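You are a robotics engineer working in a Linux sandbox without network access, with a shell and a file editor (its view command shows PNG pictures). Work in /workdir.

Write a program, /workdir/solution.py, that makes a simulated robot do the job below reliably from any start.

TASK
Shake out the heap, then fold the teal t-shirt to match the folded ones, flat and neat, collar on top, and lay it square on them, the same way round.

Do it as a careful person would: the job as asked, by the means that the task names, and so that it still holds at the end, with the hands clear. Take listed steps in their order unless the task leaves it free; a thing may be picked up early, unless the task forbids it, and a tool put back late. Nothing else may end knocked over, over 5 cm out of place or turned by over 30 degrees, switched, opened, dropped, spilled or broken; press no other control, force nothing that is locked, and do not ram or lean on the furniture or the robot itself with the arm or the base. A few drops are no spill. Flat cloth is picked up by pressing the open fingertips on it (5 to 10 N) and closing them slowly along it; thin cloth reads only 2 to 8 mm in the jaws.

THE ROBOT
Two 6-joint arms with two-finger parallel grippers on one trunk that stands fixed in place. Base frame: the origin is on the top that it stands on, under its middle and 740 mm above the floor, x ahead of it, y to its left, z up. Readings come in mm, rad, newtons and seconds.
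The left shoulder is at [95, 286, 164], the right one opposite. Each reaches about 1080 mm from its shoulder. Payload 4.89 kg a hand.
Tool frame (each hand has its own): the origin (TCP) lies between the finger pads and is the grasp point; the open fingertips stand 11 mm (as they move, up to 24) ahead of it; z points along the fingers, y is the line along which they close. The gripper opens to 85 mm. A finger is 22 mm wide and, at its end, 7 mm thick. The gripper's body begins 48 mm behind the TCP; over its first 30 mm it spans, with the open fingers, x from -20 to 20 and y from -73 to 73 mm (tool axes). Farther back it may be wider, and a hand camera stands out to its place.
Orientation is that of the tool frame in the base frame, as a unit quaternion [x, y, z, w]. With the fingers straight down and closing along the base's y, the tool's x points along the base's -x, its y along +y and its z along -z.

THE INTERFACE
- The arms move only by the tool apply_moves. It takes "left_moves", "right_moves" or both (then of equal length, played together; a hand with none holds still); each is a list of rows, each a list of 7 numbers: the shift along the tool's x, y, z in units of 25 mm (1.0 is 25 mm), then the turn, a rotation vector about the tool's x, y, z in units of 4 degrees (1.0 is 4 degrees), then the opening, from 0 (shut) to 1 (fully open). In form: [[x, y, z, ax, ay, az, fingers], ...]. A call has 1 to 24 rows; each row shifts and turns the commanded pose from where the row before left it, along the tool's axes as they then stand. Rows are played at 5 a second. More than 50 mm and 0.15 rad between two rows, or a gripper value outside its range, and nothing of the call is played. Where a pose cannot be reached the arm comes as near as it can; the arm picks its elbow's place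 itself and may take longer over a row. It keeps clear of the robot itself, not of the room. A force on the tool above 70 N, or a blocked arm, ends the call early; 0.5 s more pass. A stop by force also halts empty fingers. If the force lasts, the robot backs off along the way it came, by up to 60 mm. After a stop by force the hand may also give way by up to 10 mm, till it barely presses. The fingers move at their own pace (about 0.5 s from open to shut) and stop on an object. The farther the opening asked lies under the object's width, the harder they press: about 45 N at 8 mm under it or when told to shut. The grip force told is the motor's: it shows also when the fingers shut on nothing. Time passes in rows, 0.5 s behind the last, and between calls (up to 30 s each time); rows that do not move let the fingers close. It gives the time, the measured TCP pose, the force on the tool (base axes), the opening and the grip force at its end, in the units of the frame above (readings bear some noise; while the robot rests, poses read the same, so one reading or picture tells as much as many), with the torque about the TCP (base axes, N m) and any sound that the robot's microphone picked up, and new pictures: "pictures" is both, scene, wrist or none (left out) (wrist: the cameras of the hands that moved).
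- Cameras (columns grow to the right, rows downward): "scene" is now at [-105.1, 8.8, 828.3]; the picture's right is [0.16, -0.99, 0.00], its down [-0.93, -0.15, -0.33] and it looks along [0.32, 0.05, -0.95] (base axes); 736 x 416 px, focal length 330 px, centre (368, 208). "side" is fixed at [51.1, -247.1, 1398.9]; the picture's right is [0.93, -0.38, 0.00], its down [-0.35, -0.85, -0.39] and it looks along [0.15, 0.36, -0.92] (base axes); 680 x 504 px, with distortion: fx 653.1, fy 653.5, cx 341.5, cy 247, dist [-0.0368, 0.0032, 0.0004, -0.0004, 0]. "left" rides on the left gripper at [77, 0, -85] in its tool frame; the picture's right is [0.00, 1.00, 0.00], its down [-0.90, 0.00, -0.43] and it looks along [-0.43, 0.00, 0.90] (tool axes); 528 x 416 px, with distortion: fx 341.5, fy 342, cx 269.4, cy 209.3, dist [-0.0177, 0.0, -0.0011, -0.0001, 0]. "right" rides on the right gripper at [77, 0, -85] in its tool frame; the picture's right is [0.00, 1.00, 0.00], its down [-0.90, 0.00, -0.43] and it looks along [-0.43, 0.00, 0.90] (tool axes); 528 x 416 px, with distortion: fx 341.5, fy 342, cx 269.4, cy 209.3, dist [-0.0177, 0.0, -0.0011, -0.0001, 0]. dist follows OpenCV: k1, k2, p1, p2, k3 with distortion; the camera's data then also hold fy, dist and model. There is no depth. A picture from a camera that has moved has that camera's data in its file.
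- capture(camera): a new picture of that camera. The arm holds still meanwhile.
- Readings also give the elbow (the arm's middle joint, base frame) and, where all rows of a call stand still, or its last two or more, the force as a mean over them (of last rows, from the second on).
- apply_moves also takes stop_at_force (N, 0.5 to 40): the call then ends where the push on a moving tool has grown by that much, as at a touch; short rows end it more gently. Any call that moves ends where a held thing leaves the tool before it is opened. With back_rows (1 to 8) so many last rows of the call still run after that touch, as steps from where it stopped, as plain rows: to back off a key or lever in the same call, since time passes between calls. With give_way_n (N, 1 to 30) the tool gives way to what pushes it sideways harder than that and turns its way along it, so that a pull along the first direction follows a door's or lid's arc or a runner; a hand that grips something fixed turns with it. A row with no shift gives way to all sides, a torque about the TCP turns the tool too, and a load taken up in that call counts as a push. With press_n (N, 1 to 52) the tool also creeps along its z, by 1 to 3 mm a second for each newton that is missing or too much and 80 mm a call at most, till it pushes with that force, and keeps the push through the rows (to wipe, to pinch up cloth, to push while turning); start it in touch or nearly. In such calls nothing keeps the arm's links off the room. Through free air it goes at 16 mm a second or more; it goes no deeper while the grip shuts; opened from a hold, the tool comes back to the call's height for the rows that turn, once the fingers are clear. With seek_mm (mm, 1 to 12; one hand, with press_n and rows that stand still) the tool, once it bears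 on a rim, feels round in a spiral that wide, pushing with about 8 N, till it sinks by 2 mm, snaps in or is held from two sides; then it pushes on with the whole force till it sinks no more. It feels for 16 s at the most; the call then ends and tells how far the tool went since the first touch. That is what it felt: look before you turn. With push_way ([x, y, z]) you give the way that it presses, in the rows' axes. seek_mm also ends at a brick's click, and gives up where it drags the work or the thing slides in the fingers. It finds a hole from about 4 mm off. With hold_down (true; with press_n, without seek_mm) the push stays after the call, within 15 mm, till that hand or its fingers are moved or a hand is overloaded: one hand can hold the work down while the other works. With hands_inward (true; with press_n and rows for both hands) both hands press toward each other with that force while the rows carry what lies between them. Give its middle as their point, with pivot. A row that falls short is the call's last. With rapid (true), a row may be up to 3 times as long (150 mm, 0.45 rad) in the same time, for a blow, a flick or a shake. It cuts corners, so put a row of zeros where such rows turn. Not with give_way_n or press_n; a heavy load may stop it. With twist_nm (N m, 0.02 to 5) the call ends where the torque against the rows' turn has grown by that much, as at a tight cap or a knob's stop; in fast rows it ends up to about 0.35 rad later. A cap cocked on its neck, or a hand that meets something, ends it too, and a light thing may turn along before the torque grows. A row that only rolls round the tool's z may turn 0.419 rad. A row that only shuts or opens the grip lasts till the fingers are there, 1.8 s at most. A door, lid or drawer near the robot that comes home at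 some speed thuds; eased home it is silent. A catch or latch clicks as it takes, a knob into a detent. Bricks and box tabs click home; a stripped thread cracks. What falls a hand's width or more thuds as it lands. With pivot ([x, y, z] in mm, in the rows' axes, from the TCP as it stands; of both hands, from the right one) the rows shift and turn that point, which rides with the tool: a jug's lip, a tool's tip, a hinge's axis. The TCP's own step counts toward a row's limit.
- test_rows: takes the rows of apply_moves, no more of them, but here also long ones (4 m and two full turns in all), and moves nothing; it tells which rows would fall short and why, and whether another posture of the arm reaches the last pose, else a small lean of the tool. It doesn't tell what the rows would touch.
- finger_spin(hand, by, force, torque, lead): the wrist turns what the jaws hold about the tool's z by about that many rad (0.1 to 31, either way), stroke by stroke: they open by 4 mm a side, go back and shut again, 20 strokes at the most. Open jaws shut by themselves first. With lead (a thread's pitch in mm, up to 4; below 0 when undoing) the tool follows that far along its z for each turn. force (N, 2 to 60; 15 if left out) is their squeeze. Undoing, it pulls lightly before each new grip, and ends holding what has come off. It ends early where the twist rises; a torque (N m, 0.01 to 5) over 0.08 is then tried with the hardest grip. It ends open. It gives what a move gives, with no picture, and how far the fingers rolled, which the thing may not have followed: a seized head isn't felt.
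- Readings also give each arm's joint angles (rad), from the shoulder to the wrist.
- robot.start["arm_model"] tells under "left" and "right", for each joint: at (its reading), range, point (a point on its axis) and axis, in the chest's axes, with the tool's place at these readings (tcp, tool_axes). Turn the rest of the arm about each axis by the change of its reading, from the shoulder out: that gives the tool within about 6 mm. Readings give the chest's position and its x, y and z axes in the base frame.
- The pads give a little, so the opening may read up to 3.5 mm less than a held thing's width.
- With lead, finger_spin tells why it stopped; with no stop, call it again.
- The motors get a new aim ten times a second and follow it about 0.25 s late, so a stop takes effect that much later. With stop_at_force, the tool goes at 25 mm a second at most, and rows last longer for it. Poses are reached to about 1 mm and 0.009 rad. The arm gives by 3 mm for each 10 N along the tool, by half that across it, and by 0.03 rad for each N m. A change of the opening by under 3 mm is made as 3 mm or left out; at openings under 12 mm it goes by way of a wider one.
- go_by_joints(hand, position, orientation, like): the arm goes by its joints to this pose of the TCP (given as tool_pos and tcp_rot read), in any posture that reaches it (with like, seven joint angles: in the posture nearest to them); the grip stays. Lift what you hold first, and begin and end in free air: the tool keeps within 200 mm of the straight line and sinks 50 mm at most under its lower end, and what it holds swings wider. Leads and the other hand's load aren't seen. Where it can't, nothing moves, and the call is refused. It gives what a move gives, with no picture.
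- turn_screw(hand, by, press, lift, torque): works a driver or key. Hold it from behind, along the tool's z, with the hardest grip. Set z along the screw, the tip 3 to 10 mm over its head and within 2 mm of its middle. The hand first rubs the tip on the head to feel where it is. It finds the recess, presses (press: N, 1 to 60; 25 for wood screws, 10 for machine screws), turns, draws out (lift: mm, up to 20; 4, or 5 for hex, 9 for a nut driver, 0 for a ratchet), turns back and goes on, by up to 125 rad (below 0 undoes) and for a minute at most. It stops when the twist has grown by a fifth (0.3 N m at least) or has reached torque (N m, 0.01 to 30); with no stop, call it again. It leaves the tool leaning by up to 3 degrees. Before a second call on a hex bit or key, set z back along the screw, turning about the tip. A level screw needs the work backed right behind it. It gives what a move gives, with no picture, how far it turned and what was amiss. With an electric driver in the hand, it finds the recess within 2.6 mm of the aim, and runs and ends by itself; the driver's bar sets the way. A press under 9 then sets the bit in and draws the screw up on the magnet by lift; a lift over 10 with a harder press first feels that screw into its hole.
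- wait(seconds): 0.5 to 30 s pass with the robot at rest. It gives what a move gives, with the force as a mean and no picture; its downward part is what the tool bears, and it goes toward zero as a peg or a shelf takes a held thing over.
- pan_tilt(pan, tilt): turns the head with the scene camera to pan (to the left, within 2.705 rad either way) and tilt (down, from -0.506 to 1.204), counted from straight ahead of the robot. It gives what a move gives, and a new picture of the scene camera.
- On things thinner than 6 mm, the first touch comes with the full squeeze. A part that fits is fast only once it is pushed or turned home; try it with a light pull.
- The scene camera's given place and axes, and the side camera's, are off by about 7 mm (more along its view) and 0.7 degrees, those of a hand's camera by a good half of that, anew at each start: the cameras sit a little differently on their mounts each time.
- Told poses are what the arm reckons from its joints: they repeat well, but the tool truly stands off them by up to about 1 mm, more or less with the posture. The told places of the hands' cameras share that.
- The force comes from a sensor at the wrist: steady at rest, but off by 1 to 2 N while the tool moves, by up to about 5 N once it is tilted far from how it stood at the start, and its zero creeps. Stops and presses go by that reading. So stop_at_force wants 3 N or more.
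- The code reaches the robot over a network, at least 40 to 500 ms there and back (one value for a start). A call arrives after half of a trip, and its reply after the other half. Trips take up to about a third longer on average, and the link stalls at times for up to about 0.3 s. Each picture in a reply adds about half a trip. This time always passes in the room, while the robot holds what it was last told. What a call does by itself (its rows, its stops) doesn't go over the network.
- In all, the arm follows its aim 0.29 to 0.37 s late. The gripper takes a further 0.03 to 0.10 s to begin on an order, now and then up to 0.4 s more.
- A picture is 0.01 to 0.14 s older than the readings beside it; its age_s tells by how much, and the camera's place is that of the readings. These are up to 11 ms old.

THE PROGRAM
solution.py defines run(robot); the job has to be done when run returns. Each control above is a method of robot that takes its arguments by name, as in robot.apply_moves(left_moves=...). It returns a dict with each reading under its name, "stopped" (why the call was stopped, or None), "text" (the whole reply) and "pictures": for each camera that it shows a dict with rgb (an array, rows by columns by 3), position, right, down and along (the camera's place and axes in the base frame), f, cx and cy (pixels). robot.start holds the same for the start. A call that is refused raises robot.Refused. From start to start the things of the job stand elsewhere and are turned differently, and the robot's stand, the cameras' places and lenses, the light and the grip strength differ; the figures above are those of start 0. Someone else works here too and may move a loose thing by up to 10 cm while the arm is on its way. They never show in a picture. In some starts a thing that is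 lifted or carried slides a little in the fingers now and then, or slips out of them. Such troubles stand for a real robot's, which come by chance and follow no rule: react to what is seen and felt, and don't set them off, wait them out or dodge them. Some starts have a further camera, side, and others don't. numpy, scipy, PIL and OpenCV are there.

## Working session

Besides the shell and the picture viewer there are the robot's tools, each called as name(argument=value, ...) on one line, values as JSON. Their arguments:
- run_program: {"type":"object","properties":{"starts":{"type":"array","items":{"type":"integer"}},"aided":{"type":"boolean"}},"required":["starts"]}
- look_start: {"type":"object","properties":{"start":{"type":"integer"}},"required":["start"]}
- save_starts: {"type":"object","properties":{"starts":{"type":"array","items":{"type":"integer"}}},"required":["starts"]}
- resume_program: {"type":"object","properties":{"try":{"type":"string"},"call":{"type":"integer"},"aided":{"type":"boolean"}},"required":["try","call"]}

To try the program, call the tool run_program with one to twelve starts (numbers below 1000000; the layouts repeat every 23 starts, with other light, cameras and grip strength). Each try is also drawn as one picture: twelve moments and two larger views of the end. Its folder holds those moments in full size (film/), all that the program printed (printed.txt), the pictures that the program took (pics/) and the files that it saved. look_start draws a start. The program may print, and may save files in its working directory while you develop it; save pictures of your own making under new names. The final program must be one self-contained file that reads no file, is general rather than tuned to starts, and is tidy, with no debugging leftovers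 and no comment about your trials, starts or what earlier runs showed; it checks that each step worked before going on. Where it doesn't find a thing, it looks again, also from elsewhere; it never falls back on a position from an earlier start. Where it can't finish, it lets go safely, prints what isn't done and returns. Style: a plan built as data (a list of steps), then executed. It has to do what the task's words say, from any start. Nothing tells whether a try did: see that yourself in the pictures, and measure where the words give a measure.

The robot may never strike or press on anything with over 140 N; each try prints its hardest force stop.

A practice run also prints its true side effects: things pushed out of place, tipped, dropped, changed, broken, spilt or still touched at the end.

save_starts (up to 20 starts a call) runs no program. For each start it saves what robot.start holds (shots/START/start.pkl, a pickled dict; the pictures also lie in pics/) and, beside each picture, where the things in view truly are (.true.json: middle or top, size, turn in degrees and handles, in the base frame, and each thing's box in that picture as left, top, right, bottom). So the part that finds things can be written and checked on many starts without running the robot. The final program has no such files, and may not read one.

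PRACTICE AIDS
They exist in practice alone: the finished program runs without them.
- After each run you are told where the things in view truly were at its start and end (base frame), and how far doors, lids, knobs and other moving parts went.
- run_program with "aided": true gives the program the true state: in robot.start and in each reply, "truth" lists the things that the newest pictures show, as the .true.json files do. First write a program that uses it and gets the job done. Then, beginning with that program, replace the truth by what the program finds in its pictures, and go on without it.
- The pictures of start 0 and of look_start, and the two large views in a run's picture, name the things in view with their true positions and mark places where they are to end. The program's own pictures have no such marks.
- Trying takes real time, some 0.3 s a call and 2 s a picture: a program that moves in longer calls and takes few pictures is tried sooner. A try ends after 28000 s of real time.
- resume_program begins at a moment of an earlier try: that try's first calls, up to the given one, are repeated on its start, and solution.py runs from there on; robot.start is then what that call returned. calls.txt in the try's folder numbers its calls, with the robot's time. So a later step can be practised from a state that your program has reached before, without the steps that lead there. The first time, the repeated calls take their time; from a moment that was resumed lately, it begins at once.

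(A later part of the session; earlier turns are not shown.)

```bash
cd /workdir && cat src/d_see.py src/e_shape.py src/g_site.py src/h_cloth.py
```

```text
# ---------------------------------------------------------------- seeing

CELL = 2.0
GRID_X, GRID_Y = np.arange(-300.0, 1000.0, CELL), np.arange(-800.0, 800.0, CELL)
GRID = np.stack(np.meshgrid(GRID_X, GRID_Y, indexing="ij"), -1)
CORNER = GRID[0, 0]


def project(camera, points):
    """Pixels of points in the base frame; far outside the picture for what the camera cannot see."""
    offset = np.asarray(points, float) - camera["position"]
    depth = offset @ np.asarray(camera["along"])
    x, y = (offset @ np.asarray(camera[axis]) / np.maximum(depth, 1.0) for axis in ("right", "down"))
    k1, k2, p1, p2, k3 = camera.get("dist", [0.0] * 5)
    r2 = x * x + y * y
    radial = 1 + r2 * (k1 + r2 * (k2 + r2 * k3))
    pixels = np.stack([camera["f"] * (x * radial + 2 * p1 * x * y + p2 * (r2 + 2 * x * x)) + camera["cx"],
                       camera.get("fy", camera["f"]) * (y * radial + p1 * (r2 + 2 * y * y) + 2 * p2 * x * y)
                       + camera["cy"]], -1)
    return np.where(((depth < 1) | (r2 > 4))[..., None], -1e4, pixels)


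def colours(rgb):
    """Masks of teal cloth, purple print and wood, by ratios that brightness does not change."""
    smooth = cv2.GaussianBlur(rgb.astype(np.float32), (0, 0), 0.8) + 6
    green, blue = np.log(smooth[..., 1] / smooth[..., 0]), np.log(smooth[..., 2] / smooth[..., 1])
    return ((green > 0.14) & (green - 1.3 * blue > 0.27), (blue > 0.28) & (green < -0.05),
            (green < -0.1) & (blue < -0.2) & (blue < green + 0.12))


def disc(radius):
    return cv2.getStructuringElement(cv2.MORPH_ELLIPSE, (2 * int(round(radius / CELL)) + 1,) * 2)


def grown(mask, radius):
    change = cv2.dilate if radius > 0 else cv2.erode
    return change(mask.astype(np.uint8), disc(abs(radius))) > 0


def area(mask):
    return float(mask.sum()) * CELL ** 2


def blobs(mask):
    """The connected parts of a mask, largest first."""
    count, labels, stats, _ = cv2.connectedComponentsWithStats(mask.astype(np.uint8), connectivity=4)
    return [labels == 1 + k for k in np.argsort(-stats[1:, cv2.CC_STAT_AREA])[:6]]


def sample(grid, points):
    cells = (np.asarray(points, float)[..., :2] - CORNER) / CELL
    return ndimage.map_coordinates(np.asarray(grid, np.float32), np.moveaxis(np.atleast_2d(cells), -1, 0), order=1,
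                                   mode="nearest").reshape(cells.shape[:-1])


def filled(polygon):
    cells = np.round((np.asarray(polygon) - CORNER)[:, ::-1] / CELL * 8).astype(np.int32)
    return cv2.fillPoly(np.zeros(GRID.shape[:2], np.uint8), [cells], 1, shift=3) > 0


def depth_in(mask):
    """Signed distance to a mask's edge, positive inside."""
    inside, outside = (cv2.distanceTransform(m.astype(np.uint8), cv2.DIST_L2, 5) for m in (mask, ~mask))
    return CELL * np.where(mask, inside - 0.5, 0.5 - outside)


def resampled(line, step):
    run = np.concatenate([[0], np.cumsum(norm(np.diff(line, axis=0)))])
    marks = np.linspace(0, run[-1], max(2, int(round(run[-1] / step)) + 1))
    return np.stack([np.interp(marks, run, line[:, k]) for k in range(2)], 1)


def outline(mask, step=CELL):
    """The outer edge of a mask, counter-clockwise seen from above, in even steps."""
    found = max(cv2.findContours(mask.astype(np.uint8), cv2.RETR_EXTERNAL, cv2.CHAIN_APPROX_NONE)[0], key=len)
    line = ndimage.gaussian_filter1d(found[:, 0, ::-1] * CELL + CORNER, 1.2, axis=0, mode="wrap")
    if (line[:, 0] * np.roll(line[:, 1], -1) - line[:, 1] * np.roll(line[:, 0], -1)).sum() < 0:
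        line = line[::-1]
    return resampled(np.vstack([line, line[:1]]), step)[:-1]


def robot_cover(arms, name, camera):
    """The pixels of a picture that the robot itself may hide."""
    cover = np.zeros(camera["rgb"].shape[:2], np.uint8)
    bodies = [part(MAST, slice(0, 3))]
    for hand in HANDS:
        links = part(forward(hand, arms.joints(hand))[2], slice(0, 7 if hand == name else 10))
        bodies.append((links[0][0], links[1][0], links[2]))
        for side in (-1, 1):
            inner = arms.width(hand) / 2 - 1
            finger = [(x * half, side * y, z) for x in (-1, 1) for half, z, reach in ((12, 25 - inner / 3.2, 12), (16, -55, 34))
                      for y in (inner, inner + reach)]
            pixels = project(camera, arms.place(hand) + np.array(finger) @ arms.axes(hand).T)
            if (pixels > -1e4).all():
                cv2.fillConvexPoly(cover, cv2.convexHull(pixels.astype(np.int32)), 1)
    for starts, ends, radii in bodies:
        for start, end, radius in zip(starts, ends, radii):
            balls = np.linspace(start, end, int(norm(end - start) / 12) + 2)
            depths = (balls - camera["position"]) @ np.asarray(camera["along"])
            for pixel, depth, far in zip(project(camera, balls), depths, norm(balls - camera["position"])):
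                if pixel[0] > -1e4 and far > 2.2 * radius + 60:
                    cv2.circle(cover, tuple(int(v) for v in pixel), int(camera["f"] * (radius + 2) * far / depth ** 2), 1, -1)
    return cover


class View:
    """A picture laid onto a level plane."""

    def __init__(self, camera, cover, height):
        self.camera, self.cover, self.height = camera, cover, height
        self.eye = np.asarray(camera["position"], float)
        pixels = project(camera, np.dstack([GRID, np.full(GRID.shape[:2], height)])).astype(np.float32)
        self.rgb = cv2.remap(camera["rgb"], pixels, None, cv2.INTER_LINEAR)
        self.seen = cv2.remap(1 - cover, pixels, None, cv2.INTER_NEAREST) > 0
        self.teal, self.purple, self.wood = (mask & self.seen for mask in colours(self.rgb))

    def level(self, height):
        return View(self.camera, self.cover, height)

    def hide(self, points):
        """Takes what lies behind the body with these corner points as not seen."""
        cast = self.eye + (points - self.eye) * ((self.eye[2] - self.height) / (self.eye[2] - points[:, 2]))[:, None]
        self.seen = self.seen & ~filled(cv2.convexHull(cast[:, :2].astype(np.float32))[:, 0])
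        self.teal, self.purple, self.wood = (mask & self.seen for mask in (self.teal, self.purple, self.wood))
        return self

    def add(self, other):
        """Fills in from another view what this one does not show."""
        for name in ("teal", "purple", "wood", "seen"):
            setattr(self, name, np.where(self.seen, getattr(self, name), getattr(other, name)))


class Eyes(Hands):
    """Looks at places on the table with the cameras."""

    def __init__(self, robot):
        super().__init__(robot)
        self.mounts = {}
        for hand in HANDS:
            camera, (place, axes) = robot.start["pictures"][hand], self.pose(hand)
            self.mounts[hand] = {**camera, "position": axes.T @ (camera["position"] - place),
                                 **{axis: axes.T @ camera[axis] for axis in ("right", "down", "along")}}

    def view(self, name, height=4.0):
        camera = self.picture(name)
        return View(camera, robot_cover(self, name, camera), height)

    def head_view(self, target, height=4.0):
        toward = np.asarray(target, float) - self.robot.start["pictures"]["scene"]["position"]
        tilt = min(1.2, np.arctan2(-toward[2], norm(toward[:2])))
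        camera = self.call("pan_tilt", pan=0.5 * bearing(toward), tilt=float(tilt))["pictures"]["scene"]
        return View(camera, robot_cover(self, "scene", camera), height)

    def lookouts(self, hand, points, other_q, keep_off):
        """Poses from which a hand's camera sees the points past the arms, and their costs."""
        mount, count = self.mounts[hand], 2500
        middle = (points.min(0) + points.max(0)) / 2
        eyes = middle + self.dice.uniform([-130, -130, 300], [130, 130, 680], (count, 3))
        along = unit(middle + self.dice.uniform(-150, 150, (count, 3)) * [1, 1, 0] - eyes)
        right = unit(np.cross(along, np.c_[heading(self.dice.uniform(-np.pi, np.pi, count)).T, np.zeros(count)]))
        axes = np.stack([right, np.cross(along, right), along], -1) @ np.array([mount[k] for k in ("right", "down", "along")])
        axes = Rotation.from_matrix(axes).as_matrix()
        places = eyes - axes @ mount["position"]
        u, v = np.moveaxis(project(mount, (points - places[:, None]) @ axes), -1, 0)
        rows, columns = mount["rgb"].shape[:2]
        tip_u, tip_v = project(mount, [13, 38, 14])
        hidden = (v > tip_v - 6) & (abs(u - mount["cx"]) > tip_u - mount["cx"] - 6)
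        cost = 20 * (hidden | (u < 6) | (v < 6) | (u > columns - 6) | (v > rows - 6)).mean(1)
        cost += (eyes[:, 2] - middle[2]) / 500 + 3 * norm((eyes - middle)[:, :2]) / (eyes[:, 2] - middle[2])
        best = np.argsort(cost)[:400]
        places, axes, eyes, cost = places[best], axes[best], eyes[best], cost[best]
        q = inverse(hand, places, axes)
        links, others = forward(hand, np.nan_to_num(q))[2], forward(OTHER[hand], other_q)[2]
        room = np.minimum(own_room(hand, q), gap(links, others) - ARMS_APART)
        if keep_off is not None:
            room = np.minimum(room, gap(part(links, slice(3, 11)), keep_off))
        cost += shortfall(room) + 0.08 * np.nan_to_num(norm(q - self.joints(hand)))
        for point in points:
            ray = (eyes[:, None], point[None, None], np.zeros(1))
            cost += 20 / len(points) * (np.min([gap(ray, part(links, slice(0, 7))), gap(ray, others), gap(ray, MAST)], 0) < 0)
        return places, axes, cost

    def look(self, points, height=4.0, hands=HANDS, keep_off=None):
        """A view of points on the table from above, by one of the given hands; these end open."""
        points, options = np.c_[points, np.full(len(points), height)], []
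        for hand in hands:
            resting = {OTHER[hand]: REST[OTHER[hand]]} if OTHER[hand] in hands else {}
            other_q = inverse(OTHER[hand], *REST[OTHER[hand]]) if resting else self.joints(OTHER[hand])
            places, axes, cost = self.lookouts(hand, points, other_q, keep_off or self.keep_off)
            options += [(cost[k], hand, {hand: (places[k], axes[k]), **resting}) for k in np.argsort(cost)[:4]]
        for _, hand, goals in sorted(options, key=lambda option: option[0]):
            try:
                self.travel(goals, keep_off=keep_off, opening=dict.fromkeys(hands, 1.0), rest=1)
                return self.view(hand, height)
            except Trouble:
                continue
        raise Trouble("no place to look from")


# ---------------------------------------------------------------- the shirt's shape

# Half of the flat shirt's edge as (along, across) in mm, from the back of the neck to the hem.
HALF_EDGE = np.array([[218, 0], [222, 30], [234, 52], [214, 100], [194, 147], [174, 190], [122, 262],
                      [42, 213], [48, 173], [-100, 172], [-240, 171], [-240, 0]], float)
EDGE = np.vstack([HALF_EDGE, HALF_EDGE[-2:0:-1] * [1, -1]])


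class Frame:
    """A place and a direction on the table; its points are (along, across)."""

    def __init__(self, origin, angle):
        self.origin, self.angle = np.asarray(origin, float)[:2], float(angle)
        self.axes = np.array([heading(angle), perp(heading(angle))])

    def __call__(self, points):
        return self.origin + np.asarray(points, float) @ self.axes

    def local(self, points):
        return (np.asarray(points, float)[..., :2] - self.origin) @ self.axes.T


def fit_edge(depth, model, frame, scale=8.0):
    """The frame near the given one that puts the model's points on a mask's edge, and their misses."""
    def misses(guess):
        return sample(depth, Frame(guess[:2], guess[2] / 200)(model))

    best = optimize.least_squares(misses, [*frame.origin, 200 * frame.angle], loss="cauchy", f_scale=scale,
                                  diff_step=None, x_scale=10.0, max_nfev=40)
    return Frame(best.x[:2], best.x[2] / 200), best.fun


def fit_box(line, frame):
    """The rectangle that an outline follows, as its frame and half sizes, and how far each point lies outside it."""
    def misses(guess):
        return (abs(Frame(guess[:2], guess[2] / 200).local(line)) - guess[3:]).max(1)

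    low, high = np.percentile(frame.local(line), [8, 92], axis=0)
    best = optimize.least_squares(misses, [*frame((low + high) / 2), 200 * frame.angle, *(high - low) / 2], loss="soft_l1", f_scale=4.0)
    return Frame(best.x[:2], best.x[2] / 200), best.x[3:], best.fun


# ---------------------------------------------------------------- the table and the pile

PILE_HALF, PILE_TOP = np.array([122.0, 107.0]), 50.0
BOARD_HALF = np.array([150.0, 128.0])
PRINT_AT, COLLAR_AT = 35.0, -105.0
CORNERS = np.array([[1, 1], [-1, 1], [-1, -1], [1, -1]], float)


def rim(half, step=40.0):
    return resampled(CORNERS[[0, 1, 2, 3, 0]] * half, step)[:-1]


def solid(view):
    """Cloth with its print, without specks."""
    return grown(grown(ndimage.binary_fill_holes(grown(view.teal | view.purple, 4)), -8), 4)


def find_table(view):
    """Signed distance to the edge of the wooden top that the robot stands on."""
    near = view.wood & (norm(GRID) < 330)
    if area(near) < 2e4:
        raise Trouble("the table is not seen")
    ratios = np.diff(np.log(cv2.GaussianBlur(view.rgb.astype(np.float32), (0, 0), 1.5) + 6), axis=-1)
    like = view.seen & (norm(ratios - np.median(ratios[near], axis=0)) < 0.13)
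    top = max(blobs(grown(grown(like, -5), 5)), key=lambda blob: area(blob & near))
    return depth_in(hull(top))


def find_pile(view):
    """The frame of the pile, its first axis from the collar to the fold, or None."""
    cloth, best = solid(view), (0.7, None)
    inside = np.vstack([rim(PILE_HALF - 18), rim(PILE_HALF / 2)])
    inner, outer = cloth + 0.6 * ~view.seen, (view.seen & ~cloth) + 0.6 * ~view.seen
    for mark in blobs(grown(grown(view.purple, 5), -5)):
        for angle in np.radians(np.arange(0, 360, 4)) if area(mark) > 1500 else ():
            frame = Frame(GRID[mark].mean(0) - PRINT_AT * heading(angle), angle)
            score = sample(inner, frame(inside)).mean() * sample(outer, frame(rim(PILE_HALF + 24))).mean()
            if score > best[0]:
                best = (score, frame)
    return best[1]


def hull(mask):
    return filled(cv2.convexHull(GRID[mask].astype(np.float32))[:, 0])


def measure_pile(view):
    """The pile's frame from a close view, or None."""
    rough = find_pile(view)
    if rough is None:
        return None
    cloth = blobs(solid(view) & filled(rough(CORNERS * (PILE_HALF + 20))))[0]
    frame, misses = fit_edge(depth_in(hull(cloth)), rim(PILE_HALF - 3, 8.0), rough)
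    return frame if np.median(np.abs(misses)) < 8 else None


POSTS = np.array([[0, 0], [40, 0], SHOULDER["left"][:2], SHOULDER["right"][:2]])
POST_RADII = np.array([42.0, 30.0, 70.0, 70.0])


class Site:
    """The table with what stands on it, as distances from each of its points."""

    def __init__(self, table, pile):
        self.table, self.pile = table, pile
        self.posts = (norm(GRID[:, :, None] - POSTS) - POST_RADII).min(-1)
        self.board = -depth_in(filled(pile(CORNERS * BOARD_HALF)))
        self.free = np.min([table, self.posts, self.board], 0)
        self.pile_box = np.array([at(corner, z) for corner in pile(CORNERS * (PILE_HALF + 9)) for z in (8, PILE_TOP)])
        rods = [[at(pile([end, across]), 15) for across in (-70, 0, 70)] for end in (-85, 85)]
        self.pile_rods = (np.array(rods[0]), np.array(rods[1]), np.full(3, 42.0))

    def pinch_turns(self, point, yaw, turns=(0.0,)):
        """Those turns of a pinch with which both fingers come down on the free table."""
        return [turn for turn in turns if sample(self.free, point + np.outer([-25, 25], perp(heading(yaw + turn)))).min() > 8]

    def plan(self, ways, turns=None, hands=None, idle=PARKED):
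        return plan_ways(ways, turns, hands, self.pile_rods, idle)


# ---------------------------------------------------------------- reading the shirt

# The print as (along, across) from the gem's middle, which lies GEM_AT up from the shirt's middle.
GEM = np.array([[37, 33], [6, 52], [-52, 0], [6, -52], [37, -33]], float)
LETTERS = np.stack(np.meshgrid([-72.0, -68.0, -64.0], np.arange(-68.0, 69.0, 4)), -1).reshape(-1, 2)
GEM_AT = 89.0


def find_print(view, cloth):
    """The shirt's frame as its print tells it, or None where no whole gem shows."""
    ink = grown(cloth, -3) & view.seen & ~view.teal
    gems = [blob for blob in blobs(grown(grown(ink, -8), 8)) if area(blob & view.purple) > 1500]
    if not gems or not 3500 < area(gems[0]) < 9000:
        return None
    middle, depth, letters = GRID[gems[0]].mean(0), depth_in(gems[0]), ink & ~grown(gems[0], 4)
    edge = resampled(np.vstack([GEM, GEM[:1]]), 5)
    frames = [Frame(middle, angle) for angle in np.radians(np.arange(0, 360, 3))]
    best = min(frames, key=lambda frame: np.abs(sample(depth, frame(edge))).mean() - 8 * sample(letters, frame(LETTERS)).mean())
    return Frame(best([-GEM_AT, 0]), best.angle)


def bends(line, reach=14.0):
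    """How sharply an outline turns at each of its points; corners that stand out count above 0."""
    step = int(reach / CELL)
    ahead, behind = (np.roll(line, -step, 0) - line) @ [1, 1j], (line - np.roll(line, step, 0)) @ [1, 1j]
    return np.angle(ahead / behind)


def stretches(line, arcs):
    """For each point of an outline, the points that far along it, as complex numbers about their middle."""
    around = (line @ [1, 1j])[(np.arange(len(line))[:, None] + (arcs / CELL).astype(int)) % len(line)]
    return around - around.mean(1, keepdims=True)


def laid_over(around, half, arcs):
    """How far each stretch of an outline lies off a symmetric piece of edge that is turned to fit it."""
    half = resampled(np.asarray(half, float), 1.0)[abs(arcs)]
    model = half[:, 0] + 1j * np.sign(arcs) * half[:, 1]
    model -= model.mean()
    turn = around @ model.conj()
    return around * (turn / abs(turn)).conj()[:, None] - model


def find_neck(line, expected=None):
    """The index of the neck's middle on an outline, and how far (mm) the outline there is from a collar's and shoulders'."""
    arcs, misfit = np.arange(-126, 127, 6), np.inf
    around, weights = stretches(line, arcs), np.where(abs(arcs) < 80, 2.0, 1.0)
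    weights = np.sqrt(weights / weights.sum())
    hinges = np.c_[arcs ** 0, arcs, np.maximum(0, arcs - 55), np.maximum(0, -arcs - 55)] * weights[:, None]
    for dip, width in itertools.product((0.7, 1.1), (0.9, 1.0, 1.1)):
        half = HALF_EDGE[:7] * [1, width]
        half[:2, 0] = half[2, 0] + dip * (half[:2, 0] - half[2, 0])
        off = laid_over(around, half, arcs).real
        detail = off * weights - (off * weights) @ hinges @ np.linalg.pinv(hinges)
        misfit = np.minimum(misfit, norm(detail) + 0.3 * np.sqrt((off ** 2).mean(1)))
    if expected is not None:
        misfit = misfit - 1.0 + np.maximum(0, norm(line - expected) - 30) / 15
    return int(np.argmin(misfit)), float(misfit.min())


def find_hem(line, facing):
    """How far (mm) an outline is from a hem between two square corners, the index of its middle, and its half length.

    A hem that faces the given way is the likelier one."""
    found, likely = [], 3 * unit(np.roll(line, -50, 0) - np.roll(line, 50, 0)) @ perp(heading(facing))
    for half in (146, 154, 162, 170):
        arcs = np.arange(-half - 80, half + 81, 6)
        misfit = np.sqrt((abs(laid_over(stretches(line, arcs), [[0, 0], [0, half], [-90, half]], arcs)) ** 2).mean(1)) - likely
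        found.append((float(misfit.min()), int(np.argmin(misfit)), half))
    return min(found)


def creases(view, mask):
    """The share of a mask's inside that lies in the shade of folds and wrinkles."""
    light = np.log(view.rgb[..., 1] + 6.0)
    shade = cv2.GaussianBlur(light, (0, 0), 6.0) - cv2.GaussianBlur(light, (0, 0), 1.2)
    inside = grown(mask & view.teal, -14)
    return area(inside & (shade > 0.09)) / max(area(inside), 1.0)
```

```bash
cd /workdir && cat src/i_ways.py
```

```text
# ---------------------------------------------------------------- the ways that the job needs
# Where both hands hold one edge, their ways come as (left, right).

PINCH_OPENING, PINCH_FORCE = 42.0, 7.0
HANG_HEIGHT, FULL_STRETCH, FAR_END, TRAIL_HALF = 520.0, 285.0, 200.0, 235.0
FOLD_LINE, FOLD_ROLL, FOLD_LEAN, STACK_TILT = 107.0, 7.0, 0.6, 0.27
EDGE_TURNS, TURNS_ROUND, EITHER_WAY = (0.0, 0.35, -0.35), (0.0, 0.8, -0.8, 1.57), (0.0, np.pi)
SPREAD_ENDS = ((-260, 230), (-260, 150), (-260, 105), (-160, 130), (-90, 130), (-30, 130), (30, 130))

Hold = collections.namedtuple("Hold", "frame half height yaws")
Take = collections.namedtuple("Take", "grips yaws turns inward")


def corner_turns(sense):
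    """A corner may be pinched across either of its edges, or between them."""
    return tuple(sense * np.pi / 4 * np.arange(3))


def pinch_at(point, yaw, height=6.0):
    return Station(at(point, height), yaw, pinch=True)


def hold_of(points, height, yaws):
    """The hold of two hands at these points, the left one first."""
    span = points[0] - points[1]
    return Hold(Frame(np.mean(points, 0), bearing(span) - np.pi / 2), norm(span[:2]) / 2, height, np.array(yaws))


def squared(yaws, frame):
    """The yaws nearest to these with which the fingers close along a frame's first axis."""
    return yaws + wrap(2 * (frame.angle + np.pi / 2 - np.array(yaws))) / 2


def abreast(frame, yaws, stops):
    """Ways of both hands side by side. A stop is (along, height, half span, wrists' lean apart, fingers' lean ahead)."""
    return [[Station(at(frame([along, side * half]), height), yaw, np.array([0.3 * apart + ahead, -side * apart]) @ frame.axes)
             for along, height, half, apart, ahead in stops] for side, yaw in zip((1, -1), yaws)]


def chained(*pairs):
    return [[station for pair in pairs for station in pair[k]] for k in range(2)]


def swung(start, end):
    """Ways that carry both hands from one hold to another."""
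    turn = wrap(end.frame.angle - start.frame.angle)
    pairs = []
    for share in np.linspace(0, 1, 3 + int(max(abs(turn), *abs(end.yaws - start.yaws)) / 0.9)):
        origin, half, height, yaws = ((1 - share) * a + share * b for a, b in
                                      zip((start.frame.origin, *start[1:]), (end.frame.origin, *end[1:])))
        pairs.append(abreast(Frame(origin, start.frame.angle + share * turn), yaws, [(0, height, half, 0.1 + 0.15 * share, 0)]))
    return chained(*pairs)


def leaving(way, toward):
    """A way with a last station that draws the opened fingers off the cloth."""
    return way + [way[-1]._replace(tip=way[-1].tip + at(25 * toward, 65))]


def trail_way(trail, pinch):
    """From a pinch to hanging the shirt from one hand, and on to laying it down in a line, its lowest tip first."""
    top = trail([-TRAIL_HALF - 30, 0])
    stops = (at(0.7 * pinch.tip[:2] + 0.3 * top, 330), at(top, 590), at(trail([-15, 0]), 305), at(trail([TRAIL_HALF, 0]), 25))
    return leaving([pinch] + [Station(stop, pinch.yaw) for stop in stops], trail.axes[0])


def hanging_ways(start, frame, yaws, half, stretched):
    """From a hold on points twice half apart to hanging the shirt over a frame with slack, and on to a stretch."""
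    high = Hold(frame, np.clip(half - 8, 70, stretched - 30), HANG_HEIGHT, np.array(yaws))
    return chained(swung(start, high), abreast(frame, yaws, [(0, HANG_HEIGHT, stretched, 0.25, 0)]))


def lane_ways(lane, half, start, yaws):
    """From a hold to hanging the shirt over the lane."""
    return hanging_ways(start, Frame(lane([FAR_END - 70, 0]), lane.angle), yaws, half, FULL_STRETCH)


def spreading_ways(lane, yaws, half, end, end_half):
    """Lays the hanging shirt down toward the robot, so that what hangs lowest lies at the lane's far end."""
    start = FAR_END + HANG_HEIGHT - np.interp(half, [180, 250], [480, 385])
    end, end_half = max(end, start - HANG_HEIGHT + 25), min(half, end_half)
    halves = (half, min(half, end_half + 100), min(half, end_half + 15), end_half)
    stops = [(along, HANG_HEIGHT - start + along, span, 0.2, 0) for along, span in zip(np.linspace(start, end, 4), halves)]
    return [leaving(way, -lane.axes[0]) for way in abreast(lane, yaws, stops + [(end, 20, end_half, 0.15, 0)])]


def spreading_options(site, lane, yaws, half):
    """The spreading ways that end on the free table and keep the cloth off the posts, with their ranks by length."""
    for rank, end in enumerate(SPREAD_ENDS):
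        ways = spreading_ways(lane, yaws, half, *end)
        spans = np.linspace(*([station.tip for station in way[:-1]] for way in ways), 12)
        if sample(site.posts, spans).min() > 25 and sample(site.free, spans[[0, -1], -1]).min() > 15:
            yield rank, ways


def bed_ways(bed, yaws, half):
    """Lays the shirt that hangs by its shoulders on its bed, hem first."""
    end = 236 - 0.43 * half
    stops = ((end - 445, 465, half, 0.2, 0), (end - 245, 262, half, 0.2, 0), (end - 110, 122, half, 0.15, -0.2), (end, 14, half, 0.05, -0.5))
    return [leaving(way, bed.axes[0]) for way in abreast(bed, yaws, stops)]


def shoulder_ways(bed, half, start, yaws):
    """From a hold on the shoulders to hanging the shirt over its bed and laying it there."""
    return chained(hanging_ways(start, Frame(bed([-40, 0]), bed.angle), yaws, half, 215), bed_ways(bed, yaws, half))


def plan_lift(site, take, frame, onward):
    """Poses for a take and for the ways onward(frame, half, hold, yaws) from it, or None.

    Where the arms would have to cross, one hand first carries its grip round the other one: its poses come first."""
    grips, yaws, turns, inward = take
    start = hold_of(grips, 130, yaws)
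    half, square = start.half, squared(yaws, start.frame)
    pinches = [[pinch_at(grip, yaw)] for grip, yaw in zip(grips, yaws)]
    if abs(wrap(start.frame.angle)) < 2.1:
        _, poses = site.plan(chained(pinches, onward(frame, half, start, square + wrap(frame.angle - start.frame.angle))), turns, HANDS)
        if poses:
            return None, poses
    found = []
    for first, second in ((0, 1), (1, 0)) if inward is not None else ():
        points, halfway, left_turns = np.array(grips), np.array(yaws), list(turns)
        points[first] = grips[second] + 170 * inward
        angle = hold_of(points, 0, yaws).frame.angle
        turn = wrap(angle - start.frame.angle) + wrap(frame.angle - angle)
        halfway[first] += turn / 2
        ways = onward(frame, half, hold_of(points, 130, halfway), square + turn)
        carried = [Station(at(grips[first], 100), yaws[first]), Station(at(points[first], 130), halfway[first])]
        _, lead = site.plan([pinches[first] + carried + ways[first][1:]], [turns[first]], (HANDS[first],))
        if lead and abs(wrap(angle)) < 2.1:
            left_turns[first] = (yaw_of(lead[HANDS[first]][0][1]) - yaws[first],)
            cost, poses = site.plan(chained([ways[k][:1] if k == first else pinches[k] for k in range(2)], ways), left_turns, HANDS)
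            if poses:
                found.append((cost, first, {hand: stops[:2] + poses[hand][:1] for hand, stops in lead.items()}, poses))
    return min(found)[2:] if found else None


def fold_way(start, end, yaw, rest_height):
    """Carries an edge over in an arc a little flatter than the flap's own."""
    toward, length = unit(end - start), norm(end - start)
    top = 0.36 * length
    arc = ((0.17, 0.7 * top + 6, -0.2), (0.5, top + 6, 0.2), (0.8, 0.6 * top + rest_height, 0.7), (1, rest_height, 1))
    return leaving([pinch_at(start, yaw)] + [Station(at(start + share * length * toward, z), yaw, -toward * FOLD_LEAN * lean)
                                             for share, z, lean in arc], toward)


def side_ways(shirt, side, grips):
    """Folds the points grips of one side, as (along, out), over the fold line; with the turns that their pinches allow."""
    return ([fold_way(shirt([along, side * out]), shirt([along, side * (2 * (FOLD_LINE + FOLD_ROLL) - out)]), shirt.angle, 16)
             for along, out in grips], [corner_turns(side) if along < -190 else EDGE_TURNS for along, _ in grips])


def half_ways(shirt, grips, top):
    """Folds the hem, held at grips, up to the top."""
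    return ([fold_way(shirt(grip), shirt([top - 10, grip[1]]), shirt.angle + np.pi / 2, 26) for grip in grips],
            [corner_turns(-np.sign(grip[1])) for grip in grips])


def stack_ways(fold, target, length):
    """Turns the packet over like a page, from the frame at the middle of its fold to the one on the pile."""
    yaws = np.full(2, fold.angle + np.pi / 2)
    turned = yaws + wrap(target.angle - fold.angle)
    taken = [[pinch_at(fold([10, side * 80]), yaws[0], 16)._replace(lean=STACK_TILT * fold.axes[0]),
              Station(at(fold([74, side * 80]), 170), yaws[0])] for side in (1, -1)]
    carried = swung(Hold(Frame(fold([124, 0]), fold.angle), 80, 335, yaws), Hold(Frame(target([-length - 15, 0]), target.angle), 80, 335, turned))
    laid = abreast(target, turned, [(along, PILE_TOP + z, 80, 0, -FOLD_LEAN * lean)
                                    for along, z, lean in ((2 - length, length - 10, 0), (-152, 140, 0.3), (-62, 60, 0.7), (-8, 18, 1))])
    return [leaving(way, target.axes[0]) for way in chained(taken, carried, laid)], [(0.0, -0.6), (0.0, 0.6)]


# ---------------------------------------------------------------- choosing where to work

WORK_MIDDLE, HEADINGS = np.array([330.0, 0.0]), np.radians(np.arange(-120, 121, 5))
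SLEEVE_GRIPS = np.array([[120.0, 251.0], [85.0, 229.0], [165.0, 192.0], [50.0, 205.0], [20.0, 163.0], [-20.0, 161.0]])
CORNER_GRIP, SHOULDER_GRIP = np.array([-222.0, 162.0]), np.array([180.0, 160.0])
HEM_GRIPS = np.array([[-231.0, 84.0], [-231.0, -84.0]])
LANE_EDGE = np.array([[FAR_END + 10, 0], [FAR_END + 10, 190], [40, 220], [-80, 140], [-220, 100], [-220, 0]])


def both_sides(points, step=None):
    points = np.atleast_2d(points) if step is None else resampled(points, step)
    return np.vstack([points, points * [1, -1]])


def spread_over(edge):
    """Points on a closed edge and all over its inside."""
    return np.vstack([edge * share for share in (1.0, 0.75, 0.5, 0.2)])


def ranked_frames(site, needs, angles):
    """Frames that meet needs best. A need is (distances, points, margin wanted, lack that costs 1)."""
    cells = np.argwhere((site.free > 90) & (norm(GRID - WORK_MIDDLE) < 380))
    cells = cells[(cells % 3 == 0).all(1)]
    origins, found = GRID[tuple(cells.T)], []
    for angle in angles:
        cost = 0.3 * angle ** 2 + (norm(origins - WORK_MIDDLE) / 280) ** 2
        for distances, points, margin, lack in needs:
            spots = cells[:, None] + np.round(Frame((0, 0), angle)(points) / CELL).astype(int)
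            least = distances[tuple(np.clip(spots, 0, np.array(distances.shape) - 1).T)].min(0)
            cost += (np.maximum(0, margin - least) / lack) ** 2
        for _ in range(4):
            best = np.argmin(cost)
            found.append((cost[best], Frame(origins[best], angle)))
            cost = np.where(norm(origins - origins[best]) < 16, np.inf, cost)
    return sorted(found, key=lambda entry: entry[0])


def cheapest(frames, efforts, enough=4):
    """The frame that costs least once the arms' efforts there are counted in, or None."""
    found = []
    for cost, frame in frames[:120]:
        if len(found) >= enough or (found and cost > min(found)[0] - 0.5):
            break
        for effort in efforts(frame):
            cost += 0.25 * effort
            if effort >= 100:
                break
        else:
            found.append((cost, len(found), frame))
    return min(found)[2] if found else None


def first_effort(site, options, hands=None):
    """The effort of the first of several (penalty, ways, turns) that fits."""
    for penalty, ways, turns in options:
        effort = site.plan(ways, turns, hands)[0]
        if effort < 100:
            return effort + penalty
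    return 100.0


def choose_lane(site):
    """Where the shirt is shaken out and spread."""
    def efforts(lane):
        yaws, grips = np.full(2, lane.angle + np.pi / 2), lane(both_sides([FAR_END - 30, 160]))
        pinches = [[pinch_at(grip, yaws[0])] for grip in grips]
        yield site.plan(chained(pinches, lane_ways(lane, 160, hold_of(grips, 130, yaws), yaws)), [EDGE_TURNS] * 2, HANDS)[0]
        for half in (160, 270):
            yield first_effort(site, ((0.7 * rank, ways, [EITHER_WAY] * 2) for rank, ways in spreading_options(site, lane, yaws, half)), HANDS)

    edge, far = both_sides(LANE_EDGE, 35), both_sides(LANE_EDGE[:3], 35)
    needs = [(site.table, edge, 22, 20), (site.board, far, 25, 35), (site.board, edge, 0, 45),
             (site.posts, spread_over(far), 70, 35), (site.posts, spread_over(edge), 0, 60)]
    return cheapest(ranked_frames(site, needs, HEADINGS[abs(HEADINGS) < 1.1]), efforts)


def choose_trail(site, lane):
    """Where the shirt is laid down in a line; the frame's first axis points the way of the hand, toward the pile's side."""
    def directed(frame):
        return Frame(frame.origin, frame.angle + np.copysign(np.pi / 2, frame.local(site.pile.origin)[1]))

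    def efforts(frame):
        yaws, grips = np.full(2, frame.angle), frame(both_sides([0, TRAIL_HALF]))
        yield site.plan([trail_way(directed(frame), pinch_at(directed(frame)([-120, 0]), frame.angle))], [TURNS_ROUND])[0]
        pinches = [[pinch_at(grip, frame.angle)] for grip in grips]
        yield site.plan(chained(pinches, lane_ways(lane, TRAIL_HALF, hold_of(grips, 130, yaws), yaws)), [TURNS_ROUND] * 2, HANDS)[0]

    line = both_sides(np.array([[0, 0], [0, TRAIL_HALF]]), 40)
    best = cheapest(ranked_frames(site, [(site.free, line, 100, 30)], HEADINGS[abs(HEADINGS) < 1.1]), efforts, 2)
    return best and directed(best)


def choose_bed(site):
    """Where the shirt is laid flat and folded."""
    def efforts(bed):
        yield site.plan(bed_ways(bed, np.full(2, bed.angle + np.pi / 2), 170), [EITHER_WAY] * 2, HANDS)[0]
        yield site.plan(*half_ways(bed, HEM_GRIPS, 234))[0]
        for side in (1, -1):
            free = [grip for grip in SLEEVE_GRIPS if site.pinch_turns(bed(grip * [1, side]), bed.angle)]
            yield first_effort(site, ((2 * rank, *side_ways(bed, side, [grip, CORNER_GRIP])) for rank, grip in enumerate(free[:3])))
        yield site.plan(*stack_ways(bed, Frame(site.pile([119, 0]), site.pile.angle), 238))[0]

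    body, sleeves, strip = both_sides(HALF_EDGE[8:], 30), both_sides(HALF_EDGE[4:9], 30), rim(np.array([234.0, 112.0]), 30)
    grips = both_sides([SHOULDER_GRIP, CORNER_GRIP])
    needs = [(site.table, np.vstack([body, grips]), 25, 15), (site.table, both_sides(HALF_EDGE[2]), -10, 15), (site.table, sleeves, 0, 50),
             (site.board, strip, 4, 10), (site.board, body, 5, 25), (site.board, sleeves, 5, 120), (site.board, grips, 30, 15),
             (site.posts, spread_over(np.vstack([body, sleeves])), 10, 5), (site.free, np.vstack([body, sleeves]), 45, 70)]
    return cheapest(ranked_frames(site, needs, HEADINGS[abs(wrap(HEADINGS - site.pile.angle)) < 2.45]), efforts)
```

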